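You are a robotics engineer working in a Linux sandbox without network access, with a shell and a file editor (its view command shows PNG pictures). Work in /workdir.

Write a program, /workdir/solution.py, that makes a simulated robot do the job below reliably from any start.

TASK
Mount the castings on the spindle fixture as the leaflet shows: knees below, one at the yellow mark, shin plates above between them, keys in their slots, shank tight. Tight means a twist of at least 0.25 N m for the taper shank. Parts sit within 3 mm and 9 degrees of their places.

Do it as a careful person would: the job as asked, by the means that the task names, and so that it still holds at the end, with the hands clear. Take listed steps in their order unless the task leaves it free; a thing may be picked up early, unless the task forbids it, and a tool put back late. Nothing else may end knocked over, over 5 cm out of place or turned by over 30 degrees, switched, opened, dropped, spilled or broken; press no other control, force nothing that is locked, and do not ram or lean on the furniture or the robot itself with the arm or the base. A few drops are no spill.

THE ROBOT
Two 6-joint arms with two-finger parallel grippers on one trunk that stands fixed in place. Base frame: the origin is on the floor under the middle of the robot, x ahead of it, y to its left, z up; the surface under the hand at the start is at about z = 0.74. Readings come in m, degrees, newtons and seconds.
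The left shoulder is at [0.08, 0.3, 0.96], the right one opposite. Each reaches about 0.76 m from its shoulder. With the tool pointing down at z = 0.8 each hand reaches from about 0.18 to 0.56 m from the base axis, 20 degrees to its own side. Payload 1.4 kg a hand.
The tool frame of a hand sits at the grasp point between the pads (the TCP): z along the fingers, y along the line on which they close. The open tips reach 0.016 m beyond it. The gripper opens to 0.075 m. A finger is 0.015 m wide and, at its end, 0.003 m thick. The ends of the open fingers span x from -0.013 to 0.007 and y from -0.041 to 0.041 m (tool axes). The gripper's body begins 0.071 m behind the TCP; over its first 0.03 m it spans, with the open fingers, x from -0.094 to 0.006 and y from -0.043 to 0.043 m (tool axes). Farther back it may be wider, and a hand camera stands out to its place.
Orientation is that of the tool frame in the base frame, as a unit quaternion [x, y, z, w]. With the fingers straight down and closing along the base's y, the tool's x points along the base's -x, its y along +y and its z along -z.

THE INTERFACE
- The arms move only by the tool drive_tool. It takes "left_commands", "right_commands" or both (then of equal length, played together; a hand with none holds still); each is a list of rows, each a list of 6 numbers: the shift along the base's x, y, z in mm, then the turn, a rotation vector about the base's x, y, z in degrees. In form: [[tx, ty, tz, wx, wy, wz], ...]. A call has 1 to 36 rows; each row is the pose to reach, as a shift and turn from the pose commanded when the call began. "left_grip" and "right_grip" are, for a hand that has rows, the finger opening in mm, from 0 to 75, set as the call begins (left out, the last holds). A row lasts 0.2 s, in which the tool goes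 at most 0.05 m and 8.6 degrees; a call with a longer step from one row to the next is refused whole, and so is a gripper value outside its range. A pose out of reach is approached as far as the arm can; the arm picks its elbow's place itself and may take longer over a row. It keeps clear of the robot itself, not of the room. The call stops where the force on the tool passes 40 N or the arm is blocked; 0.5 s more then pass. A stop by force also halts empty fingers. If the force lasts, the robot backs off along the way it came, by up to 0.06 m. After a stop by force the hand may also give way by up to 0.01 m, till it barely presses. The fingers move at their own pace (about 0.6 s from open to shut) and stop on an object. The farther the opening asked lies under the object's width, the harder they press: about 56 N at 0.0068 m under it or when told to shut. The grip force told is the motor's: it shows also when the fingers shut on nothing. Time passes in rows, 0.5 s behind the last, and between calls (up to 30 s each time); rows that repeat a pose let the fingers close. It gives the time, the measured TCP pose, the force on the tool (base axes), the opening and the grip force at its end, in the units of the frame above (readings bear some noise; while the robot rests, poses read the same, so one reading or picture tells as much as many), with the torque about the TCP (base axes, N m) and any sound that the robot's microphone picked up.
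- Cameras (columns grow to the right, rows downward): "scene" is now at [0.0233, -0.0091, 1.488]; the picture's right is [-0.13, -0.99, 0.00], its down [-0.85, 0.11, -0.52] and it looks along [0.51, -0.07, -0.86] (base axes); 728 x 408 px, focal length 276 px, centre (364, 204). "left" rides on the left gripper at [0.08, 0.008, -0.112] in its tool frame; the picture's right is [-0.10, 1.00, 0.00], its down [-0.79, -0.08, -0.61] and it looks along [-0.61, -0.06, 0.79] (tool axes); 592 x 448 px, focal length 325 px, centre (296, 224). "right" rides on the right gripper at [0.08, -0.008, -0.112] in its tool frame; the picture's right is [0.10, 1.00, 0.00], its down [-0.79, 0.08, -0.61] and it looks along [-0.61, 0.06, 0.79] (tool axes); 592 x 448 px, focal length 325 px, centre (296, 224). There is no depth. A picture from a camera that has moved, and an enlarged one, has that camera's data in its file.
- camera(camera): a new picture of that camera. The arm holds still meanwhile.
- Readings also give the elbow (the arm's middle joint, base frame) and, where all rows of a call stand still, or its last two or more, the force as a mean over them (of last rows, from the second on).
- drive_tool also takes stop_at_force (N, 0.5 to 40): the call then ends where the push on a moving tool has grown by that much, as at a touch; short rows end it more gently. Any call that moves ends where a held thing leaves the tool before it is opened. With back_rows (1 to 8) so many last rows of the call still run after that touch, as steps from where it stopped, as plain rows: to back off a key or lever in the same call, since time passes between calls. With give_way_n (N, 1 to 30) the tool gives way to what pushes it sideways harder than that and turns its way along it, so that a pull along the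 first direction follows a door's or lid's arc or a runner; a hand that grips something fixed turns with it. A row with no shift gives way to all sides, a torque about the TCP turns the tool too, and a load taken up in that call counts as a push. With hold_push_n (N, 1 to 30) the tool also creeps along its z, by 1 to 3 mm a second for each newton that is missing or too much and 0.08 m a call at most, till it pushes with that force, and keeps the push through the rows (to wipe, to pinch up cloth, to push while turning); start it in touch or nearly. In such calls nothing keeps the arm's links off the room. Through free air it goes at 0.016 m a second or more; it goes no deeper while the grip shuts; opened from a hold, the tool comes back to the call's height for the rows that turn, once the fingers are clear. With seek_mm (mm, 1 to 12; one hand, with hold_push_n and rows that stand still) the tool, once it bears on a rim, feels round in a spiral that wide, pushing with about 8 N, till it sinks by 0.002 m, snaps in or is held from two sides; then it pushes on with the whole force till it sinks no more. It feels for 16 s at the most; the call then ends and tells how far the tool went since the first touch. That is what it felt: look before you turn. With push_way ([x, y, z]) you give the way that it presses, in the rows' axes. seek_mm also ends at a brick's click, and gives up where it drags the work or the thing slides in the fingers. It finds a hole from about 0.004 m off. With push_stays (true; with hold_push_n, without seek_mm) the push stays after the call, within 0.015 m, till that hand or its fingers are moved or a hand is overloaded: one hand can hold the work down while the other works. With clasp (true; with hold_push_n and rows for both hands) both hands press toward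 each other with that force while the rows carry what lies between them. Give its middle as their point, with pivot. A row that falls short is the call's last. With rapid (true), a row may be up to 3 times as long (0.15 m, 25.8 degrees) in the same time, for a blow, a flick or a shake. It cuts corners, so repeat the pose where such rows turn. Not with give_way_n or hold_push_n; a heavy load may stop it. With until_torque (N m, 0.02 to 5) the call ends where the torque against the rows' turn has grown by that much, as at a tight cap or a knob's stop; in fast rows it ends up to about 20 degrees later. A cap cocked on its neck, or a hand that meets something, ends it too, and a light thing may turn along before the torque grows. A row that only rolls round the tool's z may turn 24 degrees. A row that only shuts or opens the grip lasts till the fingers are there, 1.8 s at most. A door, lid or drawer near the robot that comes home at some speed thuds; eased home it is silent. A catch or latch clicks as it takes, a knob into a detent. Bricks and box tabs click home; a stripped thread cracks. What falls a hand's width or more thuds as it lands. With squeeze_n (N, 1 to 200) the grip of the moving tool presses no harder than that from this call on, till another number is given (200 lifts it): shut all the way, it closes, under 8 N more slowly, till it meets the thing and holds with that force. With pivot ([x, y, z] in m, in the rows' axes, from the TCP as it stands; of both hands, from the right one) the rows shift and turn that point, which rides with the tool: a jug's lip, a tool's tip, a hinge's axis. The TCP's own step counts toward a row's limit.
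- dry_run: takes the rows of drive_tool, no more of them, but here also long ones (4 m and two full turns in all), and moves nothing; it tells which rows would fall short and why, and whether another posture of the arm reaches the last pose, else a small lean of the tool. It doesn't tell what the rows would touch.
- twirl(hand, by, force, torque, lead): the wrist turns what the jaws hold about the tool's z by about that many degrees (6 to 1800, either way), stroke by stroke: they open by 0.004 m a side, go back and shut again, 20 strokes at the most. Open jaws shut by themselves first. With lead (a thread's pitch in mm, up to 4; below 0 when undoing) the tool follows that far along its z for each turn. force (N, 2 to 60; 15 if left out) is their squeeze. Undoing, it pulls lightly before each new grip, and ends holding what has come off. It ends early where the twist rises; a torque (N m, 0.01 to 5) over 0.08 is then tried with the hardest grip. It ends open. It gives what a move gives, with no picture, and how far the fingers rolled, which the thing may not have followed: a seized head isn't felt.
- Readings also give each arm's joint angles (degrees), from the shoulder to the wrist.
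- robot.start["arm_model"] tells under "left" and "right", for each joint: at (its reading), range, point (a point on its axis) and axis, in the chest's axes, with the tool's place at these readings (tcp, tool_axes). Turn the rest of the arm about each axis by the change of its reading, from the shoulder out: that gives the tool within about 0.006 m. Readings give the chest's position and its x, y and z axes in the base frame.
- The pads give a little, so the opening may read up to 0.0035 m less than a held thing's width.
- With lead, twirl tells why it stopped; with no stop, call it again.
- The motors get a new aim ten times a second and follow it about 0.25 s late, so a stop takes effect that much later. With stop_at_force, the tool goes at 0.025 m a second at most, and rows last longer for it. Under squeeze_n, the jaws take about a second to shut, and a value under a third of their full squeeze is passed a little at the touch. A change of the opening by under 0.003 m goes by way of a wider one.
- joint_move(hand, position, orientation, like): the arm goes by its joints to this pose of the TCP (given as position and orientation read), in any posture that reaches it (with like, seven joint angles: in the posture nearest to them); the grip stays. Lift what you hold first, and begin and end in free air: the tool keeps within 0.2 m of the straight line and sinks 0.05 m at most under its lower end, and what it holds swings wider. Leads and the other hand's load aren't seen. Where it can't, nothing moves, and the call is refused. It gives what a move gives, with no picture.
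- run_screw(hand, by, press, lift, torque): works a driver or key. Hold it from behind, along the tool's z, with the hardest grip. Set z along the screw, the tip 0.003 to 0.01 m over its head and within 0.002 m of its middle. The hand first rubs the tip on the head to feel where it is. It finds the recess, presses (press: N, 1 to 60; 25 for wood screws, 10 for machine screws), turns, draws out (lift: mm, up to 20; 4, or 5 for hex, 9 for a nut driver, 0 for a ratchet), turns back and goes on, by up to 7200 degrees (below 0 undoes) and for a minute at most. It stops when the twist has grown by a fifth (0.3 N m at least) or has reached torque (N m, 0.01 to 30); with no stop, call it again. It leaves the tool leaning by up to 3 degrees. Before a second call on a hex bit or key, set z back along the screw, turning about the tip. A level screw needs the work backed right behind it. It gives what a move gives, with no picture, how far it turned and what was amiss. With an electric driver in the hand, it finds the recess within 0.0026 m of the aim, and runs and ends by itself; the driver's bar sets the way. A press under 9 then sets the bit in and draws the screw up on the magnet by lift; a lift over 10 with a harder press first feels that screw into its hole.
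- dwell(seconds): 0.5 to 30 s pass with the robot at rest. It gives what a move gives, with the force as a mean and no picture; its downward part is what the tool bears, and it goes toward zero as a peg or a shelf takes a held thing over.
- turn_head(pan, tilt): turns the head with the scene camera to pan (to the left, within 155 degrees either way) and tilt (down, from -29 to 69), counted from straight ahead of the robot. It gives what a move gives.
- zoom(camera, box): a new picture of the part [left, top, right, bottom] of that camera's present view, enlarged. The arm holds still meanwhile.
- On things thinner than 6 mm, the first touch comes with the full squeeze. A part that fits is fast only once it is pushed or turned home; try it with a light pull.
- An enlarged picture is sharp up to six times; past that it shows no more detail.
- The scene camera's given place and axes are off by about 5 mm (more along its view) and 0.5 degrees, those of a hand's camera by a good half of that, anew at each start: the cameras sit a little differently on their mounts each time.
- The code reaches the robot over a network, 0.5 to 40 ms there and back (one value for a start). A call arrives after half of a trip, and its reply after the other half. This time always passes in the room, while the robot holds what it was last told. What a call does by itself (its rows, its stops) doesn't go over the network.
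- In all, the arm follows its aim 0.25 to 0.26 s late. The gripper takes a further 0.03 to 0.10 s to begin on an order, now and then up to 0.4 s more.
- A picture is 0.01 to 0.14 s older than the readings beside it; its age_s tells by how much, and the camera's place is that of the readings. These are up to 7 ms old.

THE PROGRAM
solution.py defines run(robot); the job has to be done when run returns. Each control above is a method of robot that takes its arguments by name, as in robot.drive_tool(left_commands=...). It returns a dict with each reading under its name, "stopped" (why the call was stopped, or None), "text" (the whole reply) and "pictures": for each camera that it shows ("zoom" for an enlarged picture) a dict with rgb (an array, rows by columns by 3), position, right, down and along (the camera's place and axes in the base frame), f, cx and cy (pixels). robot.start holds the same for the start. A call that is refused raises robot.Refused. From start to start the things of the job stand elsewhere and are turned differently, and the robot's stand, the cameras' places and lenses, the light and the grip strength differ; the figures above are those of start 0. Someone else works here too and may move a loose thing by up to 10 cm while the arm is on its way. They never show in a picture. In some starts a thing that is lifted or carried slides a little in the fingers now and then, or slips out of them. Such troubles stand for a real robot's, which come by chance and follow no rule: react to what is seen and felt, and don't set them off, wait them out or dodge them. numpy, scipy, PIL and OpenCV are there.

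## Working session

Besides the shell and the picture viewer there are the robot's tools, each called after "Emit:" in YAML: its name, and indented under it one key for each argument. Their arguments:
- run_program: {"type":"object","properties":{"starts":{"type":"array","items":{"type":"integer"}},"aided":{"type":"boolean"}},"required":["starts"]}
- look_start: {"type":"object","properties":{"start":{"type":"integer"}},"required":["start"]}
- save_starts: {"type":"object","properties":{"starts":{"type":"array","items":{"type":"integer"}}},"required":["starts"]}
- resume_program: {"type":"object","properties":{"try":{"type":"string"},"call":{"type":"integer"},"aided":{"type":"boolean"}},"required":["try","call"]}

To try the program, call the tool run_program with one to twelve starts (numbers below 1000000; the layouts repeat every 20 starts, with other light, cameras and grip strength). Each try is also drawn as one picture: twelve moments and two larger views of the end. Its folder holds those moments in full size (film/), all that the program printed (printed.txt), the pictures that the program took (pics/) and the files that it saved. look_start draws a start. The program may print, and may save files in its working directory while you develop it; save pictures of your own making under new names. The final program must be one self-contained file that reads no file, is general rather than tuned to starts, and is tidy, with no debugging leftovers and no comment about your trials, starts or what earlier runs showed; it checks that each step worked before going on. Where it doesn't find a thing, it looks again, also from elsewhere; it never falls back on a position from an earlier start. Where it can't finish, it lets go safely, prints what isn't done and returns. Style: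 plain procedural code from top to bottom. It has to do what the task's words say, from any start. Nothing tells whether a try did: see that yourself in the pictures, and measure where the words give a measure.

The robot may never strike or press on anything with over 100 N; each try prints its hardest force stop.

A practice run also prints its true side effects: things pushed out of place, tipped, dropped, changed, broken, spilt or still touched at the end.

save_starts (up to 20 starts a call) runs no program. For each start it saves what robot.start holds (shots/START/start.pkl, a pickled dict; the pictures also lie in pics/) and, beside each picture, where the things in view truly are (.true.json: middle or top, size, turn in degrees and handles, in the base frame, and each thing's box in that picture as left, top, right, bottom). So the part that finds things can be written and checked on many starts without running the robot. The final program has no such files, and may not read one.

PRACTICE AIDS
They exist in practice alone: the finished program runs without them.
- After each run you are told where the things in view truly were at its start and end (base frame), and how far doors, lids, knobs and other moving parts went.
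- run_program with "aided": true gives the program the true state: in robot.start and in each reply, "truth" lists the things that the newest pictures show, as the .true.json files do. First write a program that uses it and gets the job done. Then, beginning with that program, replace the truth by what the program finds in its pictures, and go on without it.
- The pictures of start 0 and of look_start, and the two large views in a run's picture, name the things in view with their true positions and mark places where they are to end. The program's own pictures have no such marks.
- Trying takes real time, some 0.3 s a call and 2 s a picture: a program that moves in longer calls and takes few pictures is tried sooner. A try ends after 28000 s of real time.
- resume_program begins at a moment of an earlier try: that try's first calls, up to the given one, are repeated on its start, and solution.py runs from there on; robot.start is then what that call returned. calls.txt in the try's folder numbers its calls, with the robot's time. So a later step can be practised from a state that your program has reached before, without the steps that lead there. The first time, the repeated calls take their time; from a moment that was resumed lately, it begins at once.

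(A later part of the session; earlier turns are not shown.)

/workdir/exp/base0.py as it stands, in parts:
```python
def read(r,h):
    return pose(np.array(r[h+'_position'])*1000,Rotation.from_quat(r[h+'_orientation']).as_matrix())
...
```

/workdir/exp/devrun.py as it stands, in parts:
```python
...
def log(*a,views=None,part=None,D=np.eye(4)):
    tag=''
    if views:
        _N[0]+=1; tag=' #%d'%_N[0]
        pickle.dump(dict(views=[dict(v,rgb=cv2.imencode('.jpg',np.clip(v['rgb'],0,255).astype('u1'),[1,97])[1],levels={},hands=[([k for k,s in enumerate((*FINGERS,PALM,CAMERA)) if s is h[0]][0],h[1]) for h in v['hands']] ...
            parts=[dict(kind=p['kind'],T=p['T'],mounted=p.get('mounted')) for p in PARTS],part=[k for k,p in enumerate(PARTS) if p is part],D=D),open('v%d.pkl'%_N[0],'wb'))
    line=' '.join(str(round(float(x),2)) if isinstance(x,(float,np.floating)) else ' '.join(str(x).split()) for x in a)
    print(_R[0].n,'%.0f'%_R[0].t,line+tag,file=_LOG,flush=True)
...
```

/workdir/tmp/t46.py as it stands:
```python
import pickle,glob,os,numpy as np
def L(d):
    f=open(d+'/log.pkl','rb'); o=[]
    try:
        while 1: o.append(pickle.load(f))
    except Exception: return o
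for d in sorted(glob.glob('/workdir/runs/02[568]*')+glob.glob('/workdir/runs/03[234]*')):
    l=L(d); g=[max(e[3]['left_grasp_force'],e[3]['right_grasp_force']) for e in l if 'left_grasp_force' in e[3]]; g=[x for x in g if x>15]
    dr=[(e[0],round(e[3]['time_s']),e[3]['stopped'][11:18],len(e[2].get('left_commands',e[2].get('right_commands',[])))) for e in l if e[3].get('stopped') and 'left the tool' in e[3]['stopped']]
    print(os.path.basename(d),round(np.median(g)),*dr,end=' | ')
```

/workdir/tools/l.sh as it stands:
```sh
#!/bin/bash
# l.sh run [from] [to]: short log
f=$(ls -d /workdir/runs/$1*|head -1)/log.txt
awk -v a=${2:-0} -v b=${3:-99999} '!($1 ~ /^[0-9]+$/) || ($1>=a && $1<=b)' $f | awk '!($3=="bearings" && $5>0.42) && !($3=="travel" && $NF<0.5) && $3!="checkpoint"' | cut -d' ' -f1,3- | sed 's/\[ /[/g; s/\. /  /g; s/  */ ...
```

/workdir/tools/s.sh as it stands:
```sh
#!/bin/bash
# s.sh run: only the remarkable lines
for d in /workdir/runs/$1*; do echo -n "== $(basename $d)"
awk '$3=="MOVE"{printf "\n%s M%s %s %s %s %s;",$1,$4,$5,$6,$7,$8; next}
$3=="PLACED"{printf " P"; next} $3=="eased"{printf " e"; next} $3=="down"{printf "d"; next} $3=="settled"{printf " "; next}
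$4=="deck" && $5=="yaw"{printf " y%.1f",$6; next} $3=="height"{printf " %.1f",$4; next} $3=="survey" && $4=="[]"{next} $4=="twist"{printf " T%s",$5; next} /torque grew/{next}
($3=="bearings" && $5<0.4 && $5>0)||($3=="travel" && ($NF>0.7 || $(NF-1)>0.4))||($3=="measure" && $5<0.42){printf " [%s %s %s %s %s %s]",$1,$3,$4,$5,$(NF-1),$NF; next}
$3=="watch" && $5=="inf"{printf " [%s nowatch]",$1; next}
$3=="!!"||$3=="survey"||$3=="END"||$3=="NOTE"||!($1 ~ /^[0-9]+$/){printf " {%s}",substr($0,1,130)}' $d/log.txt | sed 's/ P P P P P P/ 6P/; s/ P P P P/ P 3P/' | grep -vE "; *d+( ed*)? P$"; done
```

Emit:
run_program:
  starts: [120,122,125,133,135,136,121,124,130,131]
  aided: true

```text
start 120: the program ran to its end; ended at 1495 s after 810 calls; force stops 0; side effects: none; picture: runs/035_start120/film.png
truly, at the start (base frame, m): star deck middle [0.568, -0.209, 0.752], turned -88.0 degrees; socket bush middle [0.307, -0.024, 0.757], turned -69.0 degrees; small knee casting middle [0.55, 0.271, 0.78], turned -33.0 degrees; socket bush middle [0.606, 0.016, 0.757], turned 54.0 degrees; small knee casting middle [0.592, 0.23, 0.781], turned -89.0 degrees; socket bush middle [0.393, -0.11, 0.757], turned 143.0 degrees; small knee casting middle [0.592, 0.144, 0.781], turned -83.0 degrees; star deck middle [0.624, -0.462, 0.752], turned 99.0 degrees; socket bush middle [0.434, 0.271, 0.757], turned -43.0 degrees; small shin plate middle [0.511, 0.314, 0.77], turned -99.0 degrees; socket bush middle [0.48, 0.055, 0.757], turned 52.0 degrees; small shin plate middle [0.511, 0.229, 0.77], turned -80.0 degrees; socket bush middle [0.395, -0.17, 0.757], turned 162.0 degrees; small shin plate middle [0.512, 0.144, 0.77], turned -83.0 degrees; spacer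 tube middle [0.317, -0.126, 0.772], turned -148.0 degrees; collar middle [0.423, -0.252, 0.751], turned -154.0 degrees
truly, at the end (base frame, m): star deck middle [0.485, -0.1, 0.782], turned -90.0 degrees; socket bush middle [0.43, -0.099, 0.791], turned -90.0 degrees; small knee casting middle [0.429, -0.099, 0.819], turned -89.0 degrees; socket bush middle [0.566, -0.1, 0.881], turned 90.0 degrees; small knee casting middle [0.533, -0.16, 0.819], turned 30.0 degrees; small knee casting middle [0.533, -0.04, 0.819], turned 151.0 degrees; star deck middle [0.491, -0.089, 0.872], turned -150.0 degrees; socket bush middle [0.463, -0.159, 0.881], turned -30.0 degrees; small shin plate middle [0.568, -0.1, 0.898], turned 90.0 degrees; socket bush middle [0.464, -0.041, 0.881], turned 30.0 degrees; small shin plate middle [0.464, -0.039, 0.898], turned -151.0 degrees; socket bush middle [0.532, -0.159, 0.791], turned -150.0 degrees; small shin plate middle [0.463, -0.16, 0.898], turned -29.0 degrees; spacer tube middle [0.498, -0.101, 0.827], turned -133.0 degrees; collar middle [0.498, -0.1, 0.896], turned -128.0 degrees; rack flange middle [0.499, -0.1, 0.912], turned 13.0 degrees
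stack 18

start 122: the program ran to its end; ended at 1472 s after 823 calls; force stops 0; side effects: none; picture: runs/035_start122/film.png
truly, at the start (base frame, m): star deck middle [0.547, -0.297, 0.752], turned -31.0 degrees; socket bush middle [0.471, 0.176, 0.757], turned -132.0 degrees; small knee casting middle [0.637, 0.265, 0.781], turned -99.0 degrees; socket bush middle [0.364, -0.012, 0.757], turned 127.0 degrees; small knee casting middle [0.599, 0.193, 0.77], turned -69.0 degrees; socket bush middle [0.383, -0.22, 0.757], turned 99.0 degrees; small knee casting middle [0.637, 0.095, 0.781], turned -83.0 degrees; star deck middle [0.555, -0.504, 0.752], turned 3.0 degrees; socket bush middle [0.391, 0.198, 0.757], turned 155.0 degrees; small shin plate middle [0.557, 0.265, 0.77], turned -99.0 degrees; socket bush middle [0.759, 0.165, 0.757], turned -177.0 degrees; small shin plate middle [0.556, 0.179, 0.77], turned -80.0 degrees; socket bush middle [0.406, 0.255, 0.757], turned 101.0 degrees; small shin plate middle [0.557, 0.095, 0.77], turned -83.0 degrees; spacer tube middle [0.376, -0.118, 0.772], turned -50.0 degrees; rack flange middle [0.387, -0.394, 0.745], turned -29.0 degrees
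truly, at the end (base frame, m): star deck middle [0.561, -0.1, 0.872], turned 91.0 degrees; socket bush middle [0.583, -0.159, 0.791], turned -149.0 degrees; small knee casting middle [0.582, -0.039, 0.819], turned 151.0 degrees; socket bush middle [0.581, -0.04, 0.791], turned 151.0 degrees; small knee casting middle [0.479, -0.101, 0.819], turned -89.0 degrees; socket bush middle [0.616, -0.099, 0.881], turned 91.0 degrees; small knee casting middle [0.583, -0.16, 0.819], turned 31.0 degrees; star deck middle [0.555, -0.111, 0.782], turned 31.0 degrees; socket bush middle [0.48, -0.101, 0.791], turned 91.0 degrees; small shin plate middle [0.618, -0.098, 0.898], turned 91.0 degrees; socket bush middle [0.514, -0.042, 0.881], turned -149.0 degrees; small shin plate middle [0.513, -0.041, 0.898], turned -150.0 degrees; socket bush middle [0.515, -0.16, 0.881], turned 151.0 degrees; small shin plate middle [0.515, -0.161, 0.898], turned -30.0 degrees; spacer tube middle [0.547, -0.101, 0.827], turned -38.0 degrees; collar middle [0.548, -0.1, 0.896], turned 7.0 degrees
stack 18

start 125: the program ran to its end; ended at 1324 s after 739 calls; force stops 0; side effects: none; picture: runs/035_start125/film.png
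truly, at the start (base frame, m): star deck middle [0.503, -0.275, 0.752], turned -23.0 degrees; socket bush middle [0.275, 0.339, 0.757], turned 156.0 degrees; small knee casting middle [0.575, 0.195, 0.781], turned -106.0 degrees; socket bush middle [0.348, -0.11, 0.757], turned -92.0 degrees; small knee casting middle [0.564, 0.11, 0.781], turned -98.0 degrees; socket bush middle [0.321, 0.083, 0.757], turned -122.0 degrees; small knee casting middle [0.455, 0.007, 0.781], turned -18.0 degrees; star deck middle [0.495, -0.459, 0.752], turned -180.0 degrees; socket bush middle [0.318, -0.052, 0.757], turned 11.0 degrees; small shin plate middle [0.495, 0.205, 0.77], turned -106.0 degrees; socket bush middle [0.373, 0.369, 0.757], turned 46.0 degrees; small shin plate middle [0.484, 0.12, 0.77], turned -98.0 degrees; socket bush middle [0.339, -0.166, 0.757], turned -129.0 degrees; small shin plate middle [0.474, 0.037, 0.77], turned -110.0 degrees; spacer tube middle [0.26, -0.167, 0.772], turned 139.0 degrees; rack flange middle [0.298, -0.412, 0.745], turned 96.0 degrees
truly, at the end (base frame, m): star deck middle [0.435, -0.1, 0.782], turned -91.0 degrees; socket bush middle [0.38, -0.099, 0.791], turned 89.0 degrees; small knee casting middle [0.379, -0.099, 0.819], turned -91.0 degrees; socket bush middle [0.483, -0.041, 0.791], turned -31.0 degrees; small knee casting middle [0.484, -0.04, 0.819], turned 149.0 degrees; socket bush middle [0.516, -0.101, 0.881], turned -90.0 degrees; small knee casting middle [0.482, -0.16, 0.819], turned 30.0 degrees; star deck middle [0.442, -0.088, 0.872], turned -150.0 degrees; socket bush middle [0.414, -0.159, 0.881], turned -31.0 degrees; small shin plate middle [0.414, -0.039, 0.898], turned -149.0 degrees; socket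 bush middle [0.415, -0.04, 0.881], turned 30.0 degrees; small shin plate middle [0.414, -0.16, 0.898], turned -31.0 degrees; socket bush middle [0.481, -0.159, 0.791], turned -151.0 degrees; small shin plate middle [0.518, -0.1, 0.898], turned 89.0 degrees; spacer tube middle [0.448, -0.1, 0.827], turned 170.0 degrees; collar middle [0.448, -0.099, 0.896], turned -173.0 degrees
stack 18

start 133: the program ran to its end; ended at 1362 s after 764 calls; force stops 0; side effects: none; picture: runs/035_start133/film.png
truly, at the start (base frame, m): star deck middle [0.513, -0.16, 0.752], turned -109.0 degrees; socket bush middle [0.316, 0.141, 0.757], turned 10.0 degrees; small knee casting middle [0.583, 0.328, 0.78], turned 12.0 degrees; socket bush middle [0.402, 0.146, 0.757], turned 51.0 degrees; small knee casting middle [0.62, 0.273, 0.781], turned -76.0 degrees; socket bush middle [0.354, 0.026, 0.757], turned 0.0 degrees; small knee casting middle [0.614, 0.188, 0.781], turned -87.0 degrees; star deck middle [0.583, -0.485, 0.752], turned 70.0 degrees; socket bush middle [0.315, 0.202, 0.757], turned -117.0 degrees; small shin plate middle [0.547, 0.364, 0.77], turned -103.0 degrees; socket bush middle [0.539, 0.504, 0.757], turned -63.0 degrees; small shin plate middle [0.54, 0.279, 0.77], turned -95.0 degrees; socket bush middle [0.322, 0.403, 0.757], turned -123.0 degrees; small shin plate middle [0.534, 0.194, 0.77], turned -87.0 degrees; spacer tube middle [0.629, 0.027, 0.772], turned 49.0 degrees; collar middle [0.403, -0.344, 0.751], turned 9.0 degrees
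truly, at the end (base frame, m): star deck middle [0.485, 0.0, 0.782], turned -91.0 degrees; socket bush middle [0.464, 0.059, 0.881], turned 30.0 degrees; small knee casting middle [0.429, 0.002, 0.819], turned -91.0 degrees; socket bush middle [0.567, 0.0, 0.881], turned 90.0 degrees; small knee casting middle [0.532, 0.06, 0.819], turned 149.0 degrees; socket bush middle [0.464, -0.059, 0.881], turned -28.0 degrees; small knee casting middle [0.531, -0.061, 0.819], turned 28.0 degrees; star deck middle [0.511, 0.0, 0.872], turned 90.0 degrees; socket bush middle [0.53, -0.06, 0.791], turned -152.0 degrees; small shin plate middle [0.568, 0.001, 0.898], turned 91.0 degrees; socket bush middle [0.43, 0.002, 0.791], turned -92.0 degrees; small shin plate middle [0.463, 0.061, 0.898], turned -149.0 degrees; socket bush middle [0.533, 0.058, 0.791], turned 149.0 degrees; small shin plate middle [0.464, -0.061, 0.898], turned -26.0 degrees; spacer tube middle [0.499, 0.0, 0.827], turned 9.0 degrees; collar middle [0.498, 0.001, 0.896], turned 50.0 degrees
stack 18

start 135: the program ran to its end; ended at 1491 s after 831 calls; force stops 0; side effects: none; picture: runs/035_start135/film.png
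truly, at the start (base frame, m): star deck middle [0.557, -0.183, 0.752], turned -143.0 degrees; socket bush middle [0.368, 0.171, 0.757], turned -1.0 degrees; small knee casting middle [0.594, 0.39, 0.781], turned -86.0 degrees; socket bush middle [0.327, 0.053, 0.757], turned 49.0 degrees; small knee casting middle [0.613, 0.307, 0.781], turned -78.0 degrees; socket bush middle [0.546, 0.127, 0.757], turned 93.0 degrees; small knee casting middle [0.765, 0.322, 0.759], turned 132.0 degrees; star deck middle [0.492, -0.466, 0.752], turned 42.0 degrees; socket bush middle [0.307, 0.208, 0.757], turned -76.0 degrees; small shin plate middle [0.516, 0.372, 0.77], turned -86.0 degrees; socket bush middle [0.431, 0.385, 0.757], turned 70.0 degrees; small shin plate middle [0.535, 0.289, 0.77], turned -78.0 degrees; socket bush middle [0.333, 0.258, 0.757], turned 6.0 degrees; small shin plate middle [0.554, 0.206, 0.77], turned -70.0 degrees; spacer tube middle [0.404, -0.132, 0.772], turned -113.0 degrees; collar middle [0.35, -0.066, 0.751], turned 76.0 degrees
truly, at the end (base frame, m): star deck middle [0.504, 0.012, 0.782], turned 151.0 degrees; socket bush middle [0.531, 0.059, 0.791], turned -29.0 degrees; small knee casting middle [0.534, -0.06, 0.819], turned 31.0 degrees; socket bush middle [0.464, -0.059, 0.881], turned -30.0 degrees; small knee casting middle [0.531, 0.061, 0.819], turned 150.0 degrees; socket bush middle [0.533, -0.059, 0.791], turned 31.0 degrees; small knee casting middle [0.429, 0.0, 0.819], turned -90.0 degrees; star deck middle [0.512, 0.0, 0.872], turned 90.0 degrees; socket bush middle [0.464, 0.059, 0.881], turned -150.0 degrees; small shin plate middle [0.568, 0.0, 0.898], turned 92.0 degrees; socket bush middle [0.567, 0.0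, 0.881], turned 90.0 degrees; small shin plate middle [0.463, 0.06, 0.898], turned -150.0 degrees; socket bush middle [0.43, -0.001, 0.791], turned -89.0 degrees; small shin plate middle [0.464, -0.06, 0.898], turned -30.0 degrees; spacer tube middle [0.498, 0.001, 0.827], turned -111.0 degrees; collar middle [0.499, 0.001, 0.896], turned 60.0 degrees
stack 18

start 136: the program ran to its end; ended at 1484 s after 810 calls; force stops 0; side effects: none; picture: runs/035_start136/film.png
truly, at the start (base frame, m): star deck middle [0.536, -0.215, 0.752], turned -109.0 degrees; socket bush middle [0.747, 0.17, 0.757], turned 100.0 degrees; small knee casting middle [0.576, 0.292, 0.781], turned -97.0 degrees; socket bush middle [0.415, 0.246, 0.757], turned -137.0 degrees; small knee casting middle [0.579, 0.207, 0.781], turned -89.0 degrees; socket bush middle [0.371, 0.085, 0.757], turned 92.0 degrees; small knee casting middle [0.61, 0.081, 0.767], turned 171.0 degrees; star deck middle [0.58, -0.481, 0.752], turned -153.0 degrees; socket bush middle [0.425, 0.119, 0.757], turned 117.0 degrees; small shin plate middle [0.496, 0.289, 0.77], turned -97.0 degrees; socket bush middle [0.39, 0.036, 0.757], turned 6.0 degrees; small shin plate middle [0.498, 0.204, 0.77], turned -89.0 degrees; socket bush middle [0.373, 0.175, 0.757], turned -175.0 degrees; small shin plate middle [0.497, 0.095, 0.77], turned 39.0 degrees; spacer tube middle [0.381, -0.351, 0.772], turned 56.0 degrees; collar middle [0.343, -0.031, 0.751], turned 21.0 degrees
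truly, at the end (base frame, m): star deck middle [0.485, -0.05, 0.782], turned -90.0 degrees; socket bush middle [0.464, -0.109, 0.881], turned 150.0 degrees; small knee casting middle [0.533, 0.01, 0.819], turned 150.0 degrees; socket bush middle [0.532, -0.11, 0.791], turned -150.0 degrees; small knee casting middle [0.533, -0.111, 0.819], turned 30.0 degrees; socket bush middle [0.566, -0.051, 0.881], turned 90.0 degrees; small knee casting middle [0.429, -0.05, 0.819], turned -91.0 degrees; star deck middle [0.491, -0.062, 0.872], turned -30.0 degrees; socket bush middle [0.43, -0.05, 0.791], turned 90.0 degrees; small shin plate middle [0.464, 0.01, 0.898], turned -151.0 degrees; socket bush middle [0.464, 0.009, 0.881], turned 29.0 degrees; small shin plate middle [0.463, -0.11, 0.898], turned -30.0 degrees; socket bush middle [0.532, 0.009, 0.791], turned 150.0 degrees; small shin plate middle [0.568, -0.051, 0.898], turned 90.0 degrees; spacer tube middle [0.498, -0.05, 0.827], turned 73.0 degrees; collar middle [0.498, -0.05, 0.896], turned 22.0 degrees
stack 18

start 121: the program ran to its end; ended at 1328 s after 750 calls; force stops 0; side effects: none; picture: runs/035_start121/film.png
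truly, at the start (base frame, m): star deck middle [0.482, -0.109, 0.752], turned -100.0 degrees; socket bush middle [0.369, 0.384, 0.757], turned 72.0 degrees; small knee casting middle [0.616, 0.451, 0.781], turned -96.0 degrees; socket bush middle [0.347, 0.116, 0.757], turned 82.0 degrees; small knee casting middle [0.632, 0.352, 0.781], turned -95.0 degrees; socket bush middle [0.377, 0.017, 0.757], turned -122.0 degrees; small knee casting middle [0.624, 0.28, 0.781], turned -80.0 degrees; star deck middle [0.626, -0.354, 0.752], turned -22.0 degrees; socket bush middle [0.42, 0.375, 0.757], turned 64.0 degrees; small shin plate middle [0.536, 0.447, 0.77], turned -96.0 degrees; socket bush middle [0.401, 0.465, 0.757], turned 98.0 degrees; small shin plate middle [0.54, 0.362, 0.77], turned -88.0 degrees; socket bush middle [0.301, 0.203, 0.757], turned 49.0 degrees; small shin plate middle [0.543, 0.277, 0.77], turned -80.0 degrees; spacer tube middle [0.643, 0.094, 0.772], turned -169.0 degrees; collar middle [0.366, -0.298, 0.751], turned -24.0 degrees
truly, at the end (base frame, m): star deck middle [0.485, 0.05, 0.782], turned -90.0 degrees; socket bush middle [0.566, 0.05, 0.881], turned 91.0 degrees; small knee casting middle [0.429, 0.05, 0.819], turned -90.0 degrees; socket bush middle [0.464, -0.01, 0.881], turned 150.0 degrees; small knee casting middle [0.533, 0.11, 0.819], turned 150.0 degrees; socket bush middle [0.531, -0.01, 0.791], turned -150.0 degrees; small knee casting middle [0.533, -0.01, 0.819], turned 30.0 degrees; star deck middle [0.511, 0.05, 0.872], turned 90.0 degrees; socket bush middle [0.532, 0.108, 0.791], turned -31.0 degrees; small shin plate middle [0.567, 0.05, 0.898], turned 93.0 degrees; socket bush middle [0.43, 0.05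, 0.791], turned 90.0 degrees; small shin plate middle [0.462, 0.11, 0.898], turned -150.0 degrees; socket bush middle [0.463, 0.109, 0.881], turned 30.0 degrees; small shin plate middle [0.464, -0.011, 0.898], turned -28.0 degrees; spacer tube middle [0.499, 0.05, 0.827], turned -140.0 degrees; collar middle [0.498, 0.05, 0.896], turned 23.0 degrees
stack 18

start 124: the program ran to its end; ended at 1414 s after 787 calls; force stops 0; side effects: none; picture: runs/035_start124/film.png
truly, at the start (base frame, m): star deck middle [0.561, -0.109, 0.752], turned 113.0 degrees; socket bush middle [0.338, 0.226, 0.757], turned 147.0 degrees; small knee casting middle [0.578, 0.501, 0.781], turned -103.0 degrees; socket bush middle [0.44, 0.251, 0.757], turned 64.0 degrees; small knee casting middle [0.572, 0.416, 0.781], turned -95.0 degrees; socket bush middle [0.382, 0.057, 0.757], turned -53.0 degrees; small knee casting middle [0.566, 0.331, 0.781], turned -87.0 degrees; star deck middle [0.6, -0.381, 0.752], turned 38.0 degrees; socket bush middle [0.334, 0.357, 0.757], turned -37.0 degrees; small shin plate middle [0.498, 0.507, 0.77], turned -103.0 degrees; socket bush middle [0.315, 0.161, 0.757], turned -54.0 degrees; small shin plate middle [0.492, 0.422, 0.77], turned -95.0 degrees; socket bush middle [0.541, 0.249, 0.757], turned 48.0 degrees; small shin plate middle [0.486, 0.337, 0.77], turned -87.0 degrees; spacer tube middle [0.62, 0.184, 0.772], turned -144.0 degrees; collar middle [0.384, -0.208, 0.751], turned 81.0 degrees
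truly, at the end (base frame, m): star deck middle [0.505, 0.112, 0.782], turned 150.0 degrees; socket bush middle [0.533, 0.159, 0.791], turned 150.0 degrees; small knee casting middle [0.429, 0.1, 0.819], turned -91.0 degrees; socket bush middle [0.566, 0.099, 0.881], turned 91.0 degrees; small knee casting middle [0.534, 0.16, 0.819], turned 150.0 degrees; socket bush middle [0.532, 0.04, 0.791], turned -150.0 degrees; small knee casting middle [0.532, 0.039, 0.819], turned 30.0 degrees; star deck middle [0.511, 0.1, 0.872], turned 90.0 degrees; socket bush middle [0.464, 0.041, 0.881], turned -29.0 degrees; small shin plate middle [0.464, 0.16, 0.898], turned -151.0 degrees; socket bush middle [0.43, 0.1, 0.791], turned -90.0 degrees; small shin plate middle [0.567, 0.099, 0.898], turned 94.0 degrees; socket bush middle [0.464, 0.159, 0.881], turned 29.0 degrees; small shin plate middle [0.463, 0.04, 0.898], turned -29.0 degrees; spacer tube middle [0.498, 0.1, 0.827], turned -125.0 degrees; collar middle [0.498, 0.101, 0.896], turned 113.0 degrees
stack 18

start 130: the program ran to its end; ended at 1418 s after 793 calls; force stops 0; side effects: none; picture: runs/035_start130/film.png
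truly, at the start (base frame, m): star deck middle [0.475, -0.261, 0.752], turned -123.0 degrees; socket bush middle [0.336, -0.024, 0.757], turned 10.0 degrees; small knee casting middle [0.615, 0.235, 0.781], turned -104.0 degrees; socket bush middle [0.383, 0.265, 0.757], turned -61.0 degrees; small knee casting middle [0.608, 0.15, 0.781], turned -96.0 degrees; socket bush middle [0.648, -0.015, 0.757], turned 65.0 degrees; small knee casting middle [0.601, 0.065, 0.781], turned -88.0 degrees; star deck middle [0.486, -0.491, 0.752], turned 70.0 degrees; socket bush middle [0.431, 0.374, 0.757], turned -130.0 degrees; small shin plate middle [0.535, 0.241, 0.77], turned -104.0 degrees; socket bush middle [0.409, 0.143, 0.757], turned 178.0 degrees; small shin plate middle [0.528, 0.156, 0.77], turned -96.0 degrees; socket bush middle [0.386, -0.04, 0.757], turned -35.0 degrees; small shin plate middle [0.521, 0.071, 0.77], turned -88.0 degrees; spacer tube middle [0.299, -0.2, 0.772], turned -88.0 degrees; collar middle [0.31, -0.356, 0.751], turned -126.0 degrees
truly, at the end (base frame, m): star deck middle [0.505, -0.088, 0.782], turned 149.0 degrees; socket bush middle [0.566, -0.098, 0.881], turned -88.0 degrees; small knee casting middle [0.429, -0.099, 0.819], turned -91.0 degrees; socket bush middle [0.466, -0.16, 0.881], turned -28.0 degrees; small knee casting middle [0.534, -0.04, 0.819], turned 149.0 degrees; socket bush middle [0.532, -0.159, 0.791], turned 29.0 degrees; small knee casting middle [0.533, -0.16, 0.819], turned 29.0 degrees; star deck middle [0.491, -0.089, 0.872], turned -148.0 degrees; socket bush middle [0.462, -0.042, 0.881], turned -148.0 degrees; small shin plate middle [0.568, -0.097, 0.898], turned 91.0 degrees; socket bush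 middle [0.43, -0.099, 0.791], turned 89.0 degrees; small shin plate middle [0.461, -0.042, 0.898], turned -149.0 degrees; small shin plate middle [0.466, -0.161, 0.898], turned -30.0 degrees; spacer tube middle [0.498, -0.101, 0.827], turned -67.0 degrees; collar middle [0.498, -0.1, 0.896], turned -49.0 degrees; rack flange middle [0.498, -0.099, 0.912], turned 162.0 degrees
stack 18

start 131: the program ran to its end; ended at 1388 s after 810 calls; force stops 0; side effects: none; picture: runs/035_start131/film.png
truly, at the start (base frame, m): star deck middle [0.607, -0.239, 0.752], turned 156.0 degrees; socket bush middle [0.463, 0.152, 0.757], turned -133.0 degrees; small knee casting middle [0.657, 0.318, 0.781], turned -103.0 degrees; socket bush middle [0.549, 0.44, 0.757], turned 109.0 degrees; small knee casting middle [0.651, 0.233, 0.781], turned -95.0 degrees; socket bush middle [0.521, 0.056, 0.757], turned 1.0 degrees; small knee casting middle [0.646, 0.148, 0.781], turned -87.0 degrees; star deck middle [0.541, -0.481, 0.752], turned 26.0 degrees; socket bush middle [0.409, 0.121, 0.757], turned -50.0 degrees; small shin plate middle [0.576, 0.323, 0.77], turned -103.0 degrees; socket bush middle [0.352, 0.343, 0.757], turned -75.0 degrees; small shin plate middle [0.571, 0.238, 0.77], turned -95.0 degrees; socket bush middle [0.36, 0.044, 0.757], turned 37.0 degrees; small shin plate middle [0.547, 0.137, 0.77], turned 32.0 degrees; spacer tube middle [0.439, -0.118, 0.772], turned 121.0 degrees; collar middle [0.373, -0.349, 0.751], turned 109.0 degrees
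truly, at the end (base frame, m): star deck middle [0.555, -0.038, 0.782], turned 151.0 degrees; socket bush middle [0.616, -0.047, 0.881], turned 93.0 degrees; small knee casting middle [0.583, -0.11, 0.819], turned 31.0 degrees; socket bush middle [0.511, 0.007, 0.881], turned 33.0 degrees; small knee casting middle [0.581, 0.011, 0.819], turned 152.0 degrees; socket bush middle [0.582, 0.01, 0.791], turned -29.0 degrees; small knee casting middle [0.479, -0.051, 0.819], turned -89.0 degrees; star deck middle [0.561, -0.049, 0.872], turned 93.0 degrees; socket bush middle [0.48, -0.051, 0.791], turned -89.0 degrees; small shin plate middle [0.518, -0.112, 0.898], turned -28.0 degrees; socket bush middle [0.518, -0.11, 0.881], turned -27.0 degrees; small shin plate middle [0.511, 0.008, 0.898], turned -149.0 degrees; socket bush middle [0.583, -0.108, 0.791], turned 31.0 degrees; small shin plate middle [0.617, -0.047, 0.898], turned 92.0 degrees; spacer tube middle [0.549, -0.05, 0.827], turned 127.0 degrees; collar middle [0.549, -0.05, 0.896], turned 169.0 degrees
stack 18
```

```bash
cd /workdir; tools/s.sh 035 | cut -c1-330 | grep -vE "^[0-9]+ M[0-9]+ \w+ [lr] (goal|stop) [0-9.]+; [de ]*P$" | head -90; for s in 130 131; do awk '$3=="deck"||$4=="deck"&&$5=="yaw"||$3=="MOVE"&&$4>11||$4=="stroke"{printf "%s %s %s %s %s| ",$1,$3,$4,$5,$6}' runs/035_start$s/log.txt; echo; done
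```

```text
== 035_start120 {9 8 survey [('knee', 1)] #1} {31 64 NOTE hunt knee [238.8 320.7 773. ] 0.34 [227.2 364.3 758.4] 0.54 #2} {40 106 NOTE hunt knee [545.8 270.9 773. ] 0.63 [548.2 272.5 781.2] -0.95 #3}
201 M4 knee r goal 1.54; dd P P {230 480 NOTE failed}
300 M6 knee l>r goal 9.25; dddd y0.1 P 3P
528 M13 shin r goal 0.33; [528 travel right [507.8 0.49 0.0] ddd P
552 M14 shin l goal 0.05; d eddd e y-0.7 6P P
630 M17 shank r goal 0.01; d ed e {646 1243 NOTE start thread 25} P {653 1254 NOTE stroke right 29 50.0 -0.77} 181.8 181.0 180.4 179.6 178.8 178.2 177.5 177.0 176.5 T0.27 T0.29 T0.22 T0.53 T0.71 176.6 T0.4 T0.36 T0.77 T0.81 176.4 6P {810 1495 END 18 real 2525.09 cpu 279.88}
== 035_start121
139 M4 knee l stop 5.06; {146 304 NOTE tray 0.46 0.75} dd P
229 M6 knee l goal 0.1; dd y-0.5 P 3P
409 M12 shin l goal 0.48; [422 measure shin 0.34 1.6] #68] {423 807 NOTE aside True 0.0} [429 measure shin 0.4 5.1] #70] {429 823 NOTE swung [-6.6 6.1 3.3] 8.02 24.37} d ed e P {441 847 NOTE failed}
487 M14 shin l goal 0.04; ddd y0.6 6P P
560 M17 shank l goal 0.0; ddd {576 1062 NOTE start thread 23} P {583 1073 NOTE stroke left 29 60.0 -0.87} 181.8 181.4 180.8 180.2 179.6 179.1 178.4 177.8 177.2 T0.42 T0.4 T0.75 T0.5 176.8 T0.55 T0.23 T0.52 T0.69 176.6 T0.31 T0.83 T0.64 176.2 6P {750 1328 END 18 real 2157.27 cpu 147.15}
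== 035_start122 {16 10 survey [('knee', 1)] #1} {39 64 NOTE hunt knee [601.8 200.7 773. ] 0.66 [595.3 191. 771.4] 0.22 #2}
39 M0 deck r goal 2.83; [41 bearings right 0.35 15.18 911] [41 measure deck 0.16 ] #4] {41 99 NOTE failed}
284 M6 knee l>r goal 10.79; {288 596 NOTE way out [ 9. 9. 11.] 92.23 976.19} ddd y0.8 P 3P
430 M11 bush l stop 13.5; {441 868 NOTE swung [ 2.3 21.7 3.9] -26.94 -7.6}d P
480 M12 shin l stop 3.63; {488 955 NOTE tray 0.48 0.75} ddd P
551 M14 shin l goal 0.07; dd y0.8 6P P P
633 M17 shank r goal 0.0; d e {647 1211 NOTE start thread 21} P {654 1221 NOTE stroke right 28 60.0 -0.87} 181.9 181.0 180.4 179.8 179.1 178.5 178.0 177.4 176.8 176.2 T0.37 T0.38 T0.84 T1.04 176.4 T0.52 T0.6 176.3 6P {823 1472 END 18 real 2358.03 cpu 178.32}
== 035_start124
181 M6 knee l goal 0.11; dddd y-0.3 P 3P
377 M12 shin l goal 0.1; {386 711 !! drive_tool stopped in row 15 (left hand): the held thing left the tool; the commanded pose ['heard: thud']} {388 712 NOTE failed} {395 718 survey [('shin', 1)] #59} {404 731 NOTE hunt shin [562.5 299.8 762. ] 0.68 [583.4 321.2 765.9] -0.03 #60} 6P
518 M14 shin l goal 0.13; ddd y-0.4 6P P
596 M17 shank r goal 0.0; d e {611 1144 NOTE start thread 13} P {618 1152 NOTE stroke left 29 50.0 -0.77} 182.1 181.5 180.8 180.2 179.6 179.0 178.4 177.8 177.2 T0.21 176.6 T0.22 T0.88 T0.88 175.4 T0.48 T0.34 T0.62 T0.89 176.4 6P {787 1414 END 18 real 2262.27 cpu 193.15}
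== 035_start125 {9 9 survey [('knee', 1)] #1} {32 63 NOTE hunt knee [433. 7. 773.] 0.59 [453.4 4.7 780.4] -0.96 #2}
86 M2 bush r stop 3.37; {95 215 NOTE swung [ -0.3 -19.2 0.6] 20.0 26.05}d [100 measure bush 0.32 0.5] #14] P [110 measure bush 0.21 6.9] #15] P {110 244 NOTE failed} {117 249 survey [('bush', 1)] #16} {126 263 NOTE hunt bush [350.1 24.2 757. ] 0.67 [352.1 24.5 755.3] 1.0 #17} P
179 M4 knee l>r goal 9.41; {185 398 NOTE way out [ -9. -18. 11.] 110.53 1472.1} ddd P
243 M6 knee l goal 0.13; ddd y-0.9 P 3P
409 M12 shin l stop 3.39; {416 804 NOTE tray 0.41 0.7} ddd P
475 M14 shin l goal 0.02; dd edd y1.2 y0.9 6P P
553 M17 shank l goal 0.0; [553 travel left [ 0.63 0.31] dd e {574 1069 NOTE start thread 20} P {581 1079 NOTE stroke right 30 35.0 -0.57} 182.1 181.6 180.9 180.2 179.6 179.0 178.3 177.8 177.3 T0.22 T0.49 T0.94 T0.87 176.9 T0.8 T0.39 T0.62 T0.4 T0.67 T0.56 176.7 6P {739 1324 END 18 real 2224.17 cpu 193.5}
== 035_start130
181 M5 knee l stop 4.42; {190 381 !! drive_tool stopped in row 9 (left hand): the held thing left the tool; the commanded pose i []} {192 382 NOTE failed} {199 389 survey [('knee', 1)] #28} {208 401 NOTE hunt knee [515.7 207.6 773. ] 0.59 [551.5 208.7 780.9] -0.86 #29} P P P
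255 M6 knee l>r goal 9.45; [257 bearings left 0.38 5.86 1000] {260 533 NOTE way out [18. 0. 11.] 137.85 1183.02} ddd e y2.5 y2.4 y1.1 y-0.7 P 3P
527 M14 shin l goal 0.02; dd y0.8 6P P
598 M17 shank l goal 0.0; [598 travel left [ 0.61 0.27] d ed e {618 1146 NOTE start thread 13} P {625 1155 NOTE stroke right 29 50.0 -0.77} 181.6 181.1 180.4 179.8 179.0 178.5 177.7 177.3 176.8 176.2 T0.45 T0.52 T0.65 176.3 T0.62 T0.63 176.3 6P {793 1418 END 18 real 2270.99 cpu 198.06}
== 035_start131
257 M6 knee l goal 0.12; dddd y-1.7 y-1.4 y-1.2 y-0.6 [295 bearings right 0.38 1.49 906] P 3P
532 M14 shin r goal 0.23; ddd y1.0 6P P
606 M17 shank r goal 0.0; d ed ed ed e d e {635 1134 NOTE start thread 17} P {642 1142 NOTE stroke right 26 70.0 -0.94} 182.7 182.0 181.4 180.5 180.2 179.7 179.1 178.6 177.9 177.1 T0.35 174.0 T0.72 T0.58 176.5 T0.72 T0.47 T0.46 T1.05 T0.7 176.6 6P {810 1388 END 18 real 2374.54 cpu 135.22}
== 035_start133 {9 8 survey [('knee', 1)] #1} {32 64 NOTE hunt knee [604.1 314.4 773. ] 0.64 [587.3 328.8 780.7] -0.86 #2}
145 M4 knee l stop 7.08; {152 334 NOTE tray 0.47 0.72} dd P
232 M6 knee l>r goal 9.19; ddd y-0.5 P 3P
274 M7 spacer l goal 8.05; [276 bearings left 0.1 6.34 1000] [276 measure spacer 0.17 ] #48] {276 581 NOTE failed}
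487 M14 shin l goal 0.04; d ed eddd e y0.4 6P P
563 M17 shank r goal 0.12; dd ed e {580 1084 NOTE start thread 15} P {587 1093 NOTE stroke left 27 70.0 -0.94} 182.0 181.4 180.8 180.3 179.7 179.1 178.5 178.0 177.4 176.8 T0.34 176.5 T0.34 T0.45 T0.71 T0.69 176.4 T0.45 T0.59 T0.93 176.4 6P {764 1362 END 18 real 2347.53 cpu 206.18}
== 035_start135 {9 8 survey [('knee', 1)] #1} {32 61 NOTE hunt knee [725.4 308. 773. ] 0.53 [765.7 333.5 759.5] 0.46 #2}
250 M6 knee l stop 22.94; {253 534 NOTE beyond reach 7.72} {253 534 NOTE failed}
253 M6 knee l stop 26.16; {260 551 NOTE failed} {269 563 survey [('knee', 1)] #42} {278 576 NOTE hunt knee [710.8 324.1 773. ] 0.53 [745.9 336.4 773.9] -0.85 #43}
278 M6 knee l>r goal 9.2; ddd y0.1 P 3P
535 M14 shin l goal 0.04; d eddd ed y3.0 y1.7 y0.2 6P P P
627 M17 shank r goal 0.11; dd ed ed e dd {653 1222 NOTE start thread 17} P {660 1231 NOTE stroke left 28 70.0 -0.94} 181.6 181.0 180.4 179.8 179.1 178.7 178.1 177.4 176.8 176.3 T0.44 T1.14 T0.78 176.0 T0.56 T0.67 176.0 6P {831 1491 END 18 real 2442.07 cpu 242.9}
== 035_start136 {9 8 survey [('knee', 1)] #1} {32 70 NOTE hunt knee [591.3 84.1 773. ] 0.58 [613.2 80.9 766.4] 0.53 #2}
245 M6 knee l stop 14.35; {252 562 NOTE failed} {260 573 survey [('knee', 1)] #34} {269 593 NOTE hunt knee [587.8 84. 773. ] 0.57 [609.7 79.5 766.6] 0.5 #35}
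296 M6 knee r goal 0.22; ddd y-1.2 y-1.3 y-1.2 y-1.0 y-0.1 P 3P
456 M11 bush l stop 16.39; [465 travel left [352.7 0.86 0.43]d P
550 M14 shin l goal 0.4; d edd y3.1 y0.5 6P P
630 M17 shank r goal 0.0; dd {644 1231 NOTE start thread 24} P {651 1241 NOTE stroke right 29 60.0 -0.87} 181.8 181.4 180.8 180.2 179.5 178.9 178.3 177.7 177.1 T0.26 T0.38 T0.55 T0.65 176.6 T0.29 T0.21 T1.01 T0.76 176.9 6P {810 1484 END 18 real 2492.64 cpu 235.6}
82 deck 0.69 1.12 1.53| 181 deck 0.65 0.81 2.05| 290 NOTE deck yaw 2.52| 293 NOTE deck yaw 2.43| 296 deck 0.54 -1.32 1.11| 296 NOTE deck yaw 1.1| 299 deck 0.54 -1.75 -0.64| 299 NOTE deck yaw -0.66| 456 MOVE 12 shin l| 470 deck 0.61 0.6 0.04| 481 MOVE 12 shin r| 492 deck 0.54 -0.47 -0.2| 502 MOVE 13 shin r| 527 MOVE 14 shin l| 542 deck 0.58 -0.38 -1.05| 549 NOTE deck yaw 0.83| 554 deck 0.57 -0.43 -1.58| 554 deck 0.6 0.31 1.14| 558 MOVE 15 collar r| 578 MOVE 16 flange r| 598 MOVE 17 shank l| 611 deck 0.63 3.24 2.05| 625 deck 0.82 -4.34 -2.43| 625 NOTE stroke right 29| 630 deck 0.56 1.74 -0.83| 630 deck 0.55 1.78 0.95| 644 deck 0.61 -0.75 -0.04| 659 deck 0.65 -1.39 -1.61| 659 deck 0.64 2.3 0.7| 659 deck 0.2 3.19 3.89| 673 deck 0.58 -0.42 0.28| 687 deck 0.46 -2.23 -1.88| 687 deck 0.64 2.1 0.22| 715 deck 0.53 -1.67 -1.28| 744 deck 0.54 1.38 0.15| 758 deck 0.54 -1.57 -1.22| 758 deck 0.6 1.71 0.49| 779 deck 0.56 -1.33 -0.96| 
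87 deck 0.73 -0.45 -0.28| 111 deck 0.66 1.4 0.93| 130 deck 0.68 -0.31 0.63| 183 deck 0.59 -1.11 -0.39| 208 deck 0.54 -1.77 -2.25| 257 deck 0.54 0.37 -2.13| 280 NOTE deck yaw -1.71| 283 NOTE deck yaw -1.44| 286 NOTE deck yaw -1.19| 289 deck 0.55 0.5 -0.69| 289 NOTE deck yaw -0.64| 382 deck 0.68 0.37 -0.83| 393 deck 0.47 0.31 0.17| 418 deck 0.68 0.37 -0.24| 453 deck 0.58 0.5 0.47| 453 deck 0.59 -0.44 -0.84| 461 MOVE 12 shin l| 472 deck 0.46 -0.7 -0.01| 485 MOVE 13 shin l| 497 deck 0.56 1.07 1.05| 508 deck 0.48 -0.63 0.41| 508 deck 0.52 1.09 -0.19| 508 MOVE 14 shin l| 524 deck 0.61 -0.71 -0.26| 532 deck 0.57 -0.41 -0.67| 532 MOVE 14 shin r| 535 deck 0.49 -1.01 -1.61| 546 deck 0.56 0.41 -1.46| 546 deck 0.6 0.33 0.9| 554 NOTE deck yaw 0.98| 563 deck 0.54 0.35 -1.12| 563 MOVE 15 collar r| 573 deck 0.55 0.61 -0.51| 584 MOVE 16 flange r| 606 MOVE 17 shank r| 617 deck 0.52 0.39 -0.58| 642 deck 0.54 0.38 -0.33| 642 NOTE stroke right 26| 749 deck 0.93 -0.74 -1.07| 
```

```bash
cd /workdir; cat > tools/fin.py <<'E'
# fin.py runs..: true deck yaw history (after filling) and final errors
exec(open('/workdir/tmp/t46.py').read().split('for d in')[0])
import sys,re
for d in sorted(x for r in sys.argv[1:] for x in glob.glob('/workdir/runs/'+r+'*')):
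    l=L(d); last={}; out=[]; moves=[(int(x.split()[0]),x.split()[3]) for x in open(d+'/log.txt') if ' MOVE ' in x or 'NOTE stroke' in x]
    for e in l:
        step=([m for n,m in moves if n<e[0]] or ['0'])[-1]
        for t in e[3].get('truth') or []:
            if t['name']=='star deck' and 'middle' in t:
                z=t['middle'][2]; k='L' if abs(z-.782)<.002 else 'U' if abs(z-.872)<.002 else None; y=(t.get('turn',t.get('turned',t.get('turn_deg',0)))+30+30)%60-30
                if k and abs(y-last.get(k,99))>0.45 and (step=='stroke' or int(step)>=(6 if k=='L' else 14)): out.append('%s%d(%s):%.1f'%(k,e[0],step[:2],y)); last[k]=y
    print(os.path.basename(d),*out)
E
python3 - <<'E'
exec(open('/workdir/tmp/t46.py').read().split('for d in')[0])
l=L('/workdir/runs/035_start131'); print([e for e in l if e[3].get('truth')][-1][3]['truth'][:2])
E
python3 tools/fin.py 035 033 032 | cut -c1-250
```

```text
[{'name': 'star deck', 'centre': [0.555, -0.038, 0.782], 'size': [0.159, 0.137, 0.025], 'yaw': 151.0, 'tilt': 0, 'foot_top_z': [0.77, 0.795]}, {'name': 'socket bush', 'centre': [0.616, -0.047, 0.881], 'size': [0.024, 0.019, 0.034], 'yaw': 93.0, 'tilt': 0, 'foot_top_z': [0.864, 0.898]}]
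032_start69
032_start70
032_start71
032_start82
032_start88
032_start89
032_start93
032_start95
033_start108
033_start109
033_start60
033_start63
033_start65
033_start67
033_start69
033_start74
033_start76
033_start88
035_start120
035_start121
035_start122
035_start124
035_start125
035_start130
035_start131
035_start133
035_start135
035_start136
```

```bash
cd /workdir; sed -i "s/'middle'/'centre'/g; s/t.get('turn',t.get('turned',t.get('turn_deg',0)))/t['yaw']/; s/%.1f'%(k/%.0f'%(k/" tools/fin.py; python3 tools/fin.py 035 033 032 | cut -c1-250; tools/l.sh 035_start131 606 645 | cut -c1-140 | head -50
```

```text
032_start69
032_start70 L236(6):3 L262(6):1 L265(6):-1 U480(14):1 U497(14):2 U504(14):0
032_start71 L248(6):2 L274(6):0 U520(14):1
032_start82 L272(6):1 L311(6):-3 L312(6):-1 L318(6):-2 U573(14):-1 U835(st):-2
032_start88 L215(6):0 U531(14):1 U547(14):2 U548(14):1 U549(14):2 U550(14):0 U551(14):1 U552(14):0 U553(14):1 U554(14):0 U560(14):2 U561(14):0 U562(14):2 U563(14):0 U564(14):1 U565(14):0 U570(14):2 U571(14):0 U572(14):1 U573(14):0 U576(14):1 U577(14)
032_start89 L268(6):-1 U483(14):3 U498(14):2 U503(14):1 U506(14):-2 U515(14):0
032_start93 L236(6):-1 L289(6):0 U518(14):-1 U534(14):0
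032_start95 L253(6):0 L315(6):-1 U564(14):3 U583(14):2 U586(14):0 U589(14):-1
033_start108 L329(6):1 U538(14):-3 U552(14):-1 U553(14):-2 U554(14):-1 U561(14):0
033_start109 L267(6):-1 U491(14):-1 U511(14):0
033_start60 L284(6):0 U542(14):-2 U560(14):-1 U566(14):0
033_start63 L254(6):2 L280(6):0 U500(14):1 U513(14):0 U735(st):-1 U736(st):-2
033_start65 L269(6):-2 L297(6):-1 L300(6):0
033_start67 L238(6):1 U511(14):-2 U527(14):3 U528(14):-1 U529(14):1 U539(14):0 U540(14):1 U552(14):0 U553(14):-1 U575(14):2 U578(14):-1 U581(14):-2
033_start69 L259(6):0 U477(14):0 U497(14):1
033_start74
033_start76 L453(6):0 U656(14):0 U672(14):-1
033_start88 L259(6):0 U458(14):-1 U477(14):-3 U478(14):0
035_start120 L301(6):0 U553(14):-1 U569(14):0
035_start121 L230(6):0 U488(14):0
035_start122 L285(6):1 U552(14):1
035_start124 L182(6):0 U482(14):0
035_start125 L244(6):-1 U476(14):1 U500(14):0
035_start130 L256(6):3 L294(6):1 L297(6):-1 U528(14):1 U550(14):2
035_start131 L258(6):-1 L281(6):0 L287(6):1 U509(14):1 U527(14):3
035_start133 L233(6):-1 U488(14):1 U504(14):0 U506(14):1 U510(14):0
035_start135 L251(6):1 U536(14):3 U559(14):2 U562(14):0
035_start136 L246(6):-2 L315(6):-1 L328(6):0 U551(14):2 U569(14):-3 U570(14):1 U571(14):3 U574(14):0
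606 measure flange 0.71 [0 -0.3 0.4] [0.3 0.2 2.9] #98
606 PLACED flange [0 -0.4 0.4] [0.3 0.2 2.9]
606 MOVE 17 shank r goal 0.0 41.4 [411.9 -205.7 764.7] tilt 40.0
608 measure shank 0.76 [2.6 2 -2.5] [0.4 -0.7 0 ] #99
611 pick off [0.4 0 -0.4]
612 width 38.7 41.4 [-0.4 -0.6 -0.7]
613 lifted shank [0 -2.4 0.6] [1.1 -0.8 1.1 -0.3 0 0.1]
614 watch left 3.63 3.63
617 deck 0.52 0.39 -0.58
617 measure shank 0.68 [-0 -0 1.3] [-0.1 0.5 -0.2] #100
617 off [0.3 1.6 14.6 -0.5 0.5 -0.4] [2.5 0.4 3.7 0.1 -0.6 0.1]
619 settled [0.8 -0.4 10.3 -0.1 -0.1 0.2]
620 down 3.4 [2.8 -0.3 6.5 0.4 -0.9 0.1]
621 eased [1.9 -1.3 5.9 0.2 -0.5 -0.2]
622 down -0.14 [5.6 0.7 6.3 0.7 -1.5 -0 ]
623 eased [2.4 -1.4 6.7 0.3 -0.5 -0.2]
624 down -0.14 [6.2 0.1 6.4 0.7 -1.4 -0 ]
625 eased [2.6 -1.7 5.4 0.2 -0.8 -0 ]
626 down -0.56 [5.1 0.1 6.4 0.6 -1.5 0 ]
627 eased [2.4 -1.4 6.4 0.2 -0.6 -0.1]
631 measure shank 0.65 [-0 -0 -0.1] [-0.4 0 -0.7] #101
631 off [0.8 -3 14.2 -0.7 0.1 -1.4] [1.7 1.5 4.8 0.1 -0.7 0 ]
633 settled [0.3 -0.1 10.8 -0.1 0.1 0.1]
634 down 3.4 [0.5 0.2 6.5 0.1 -0.2 0.1]
635 eased [-1.7 0.6 -1.9 -0.5 0.8 -0.4]
635 NOTE start thread 17
642 deck 0.54 0.38 -0.33
642 measure shank 0.65 [-1.1 0.1 -2.3] [0.3 -1.4 -2 ] #102
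642 PLACED shank [-0.5 0.2 -2.3] [0.3 -1.4 -2 ]
642 NOTE stroke right 26 70.0 -0.94
643 watch left 2.88 inf
```

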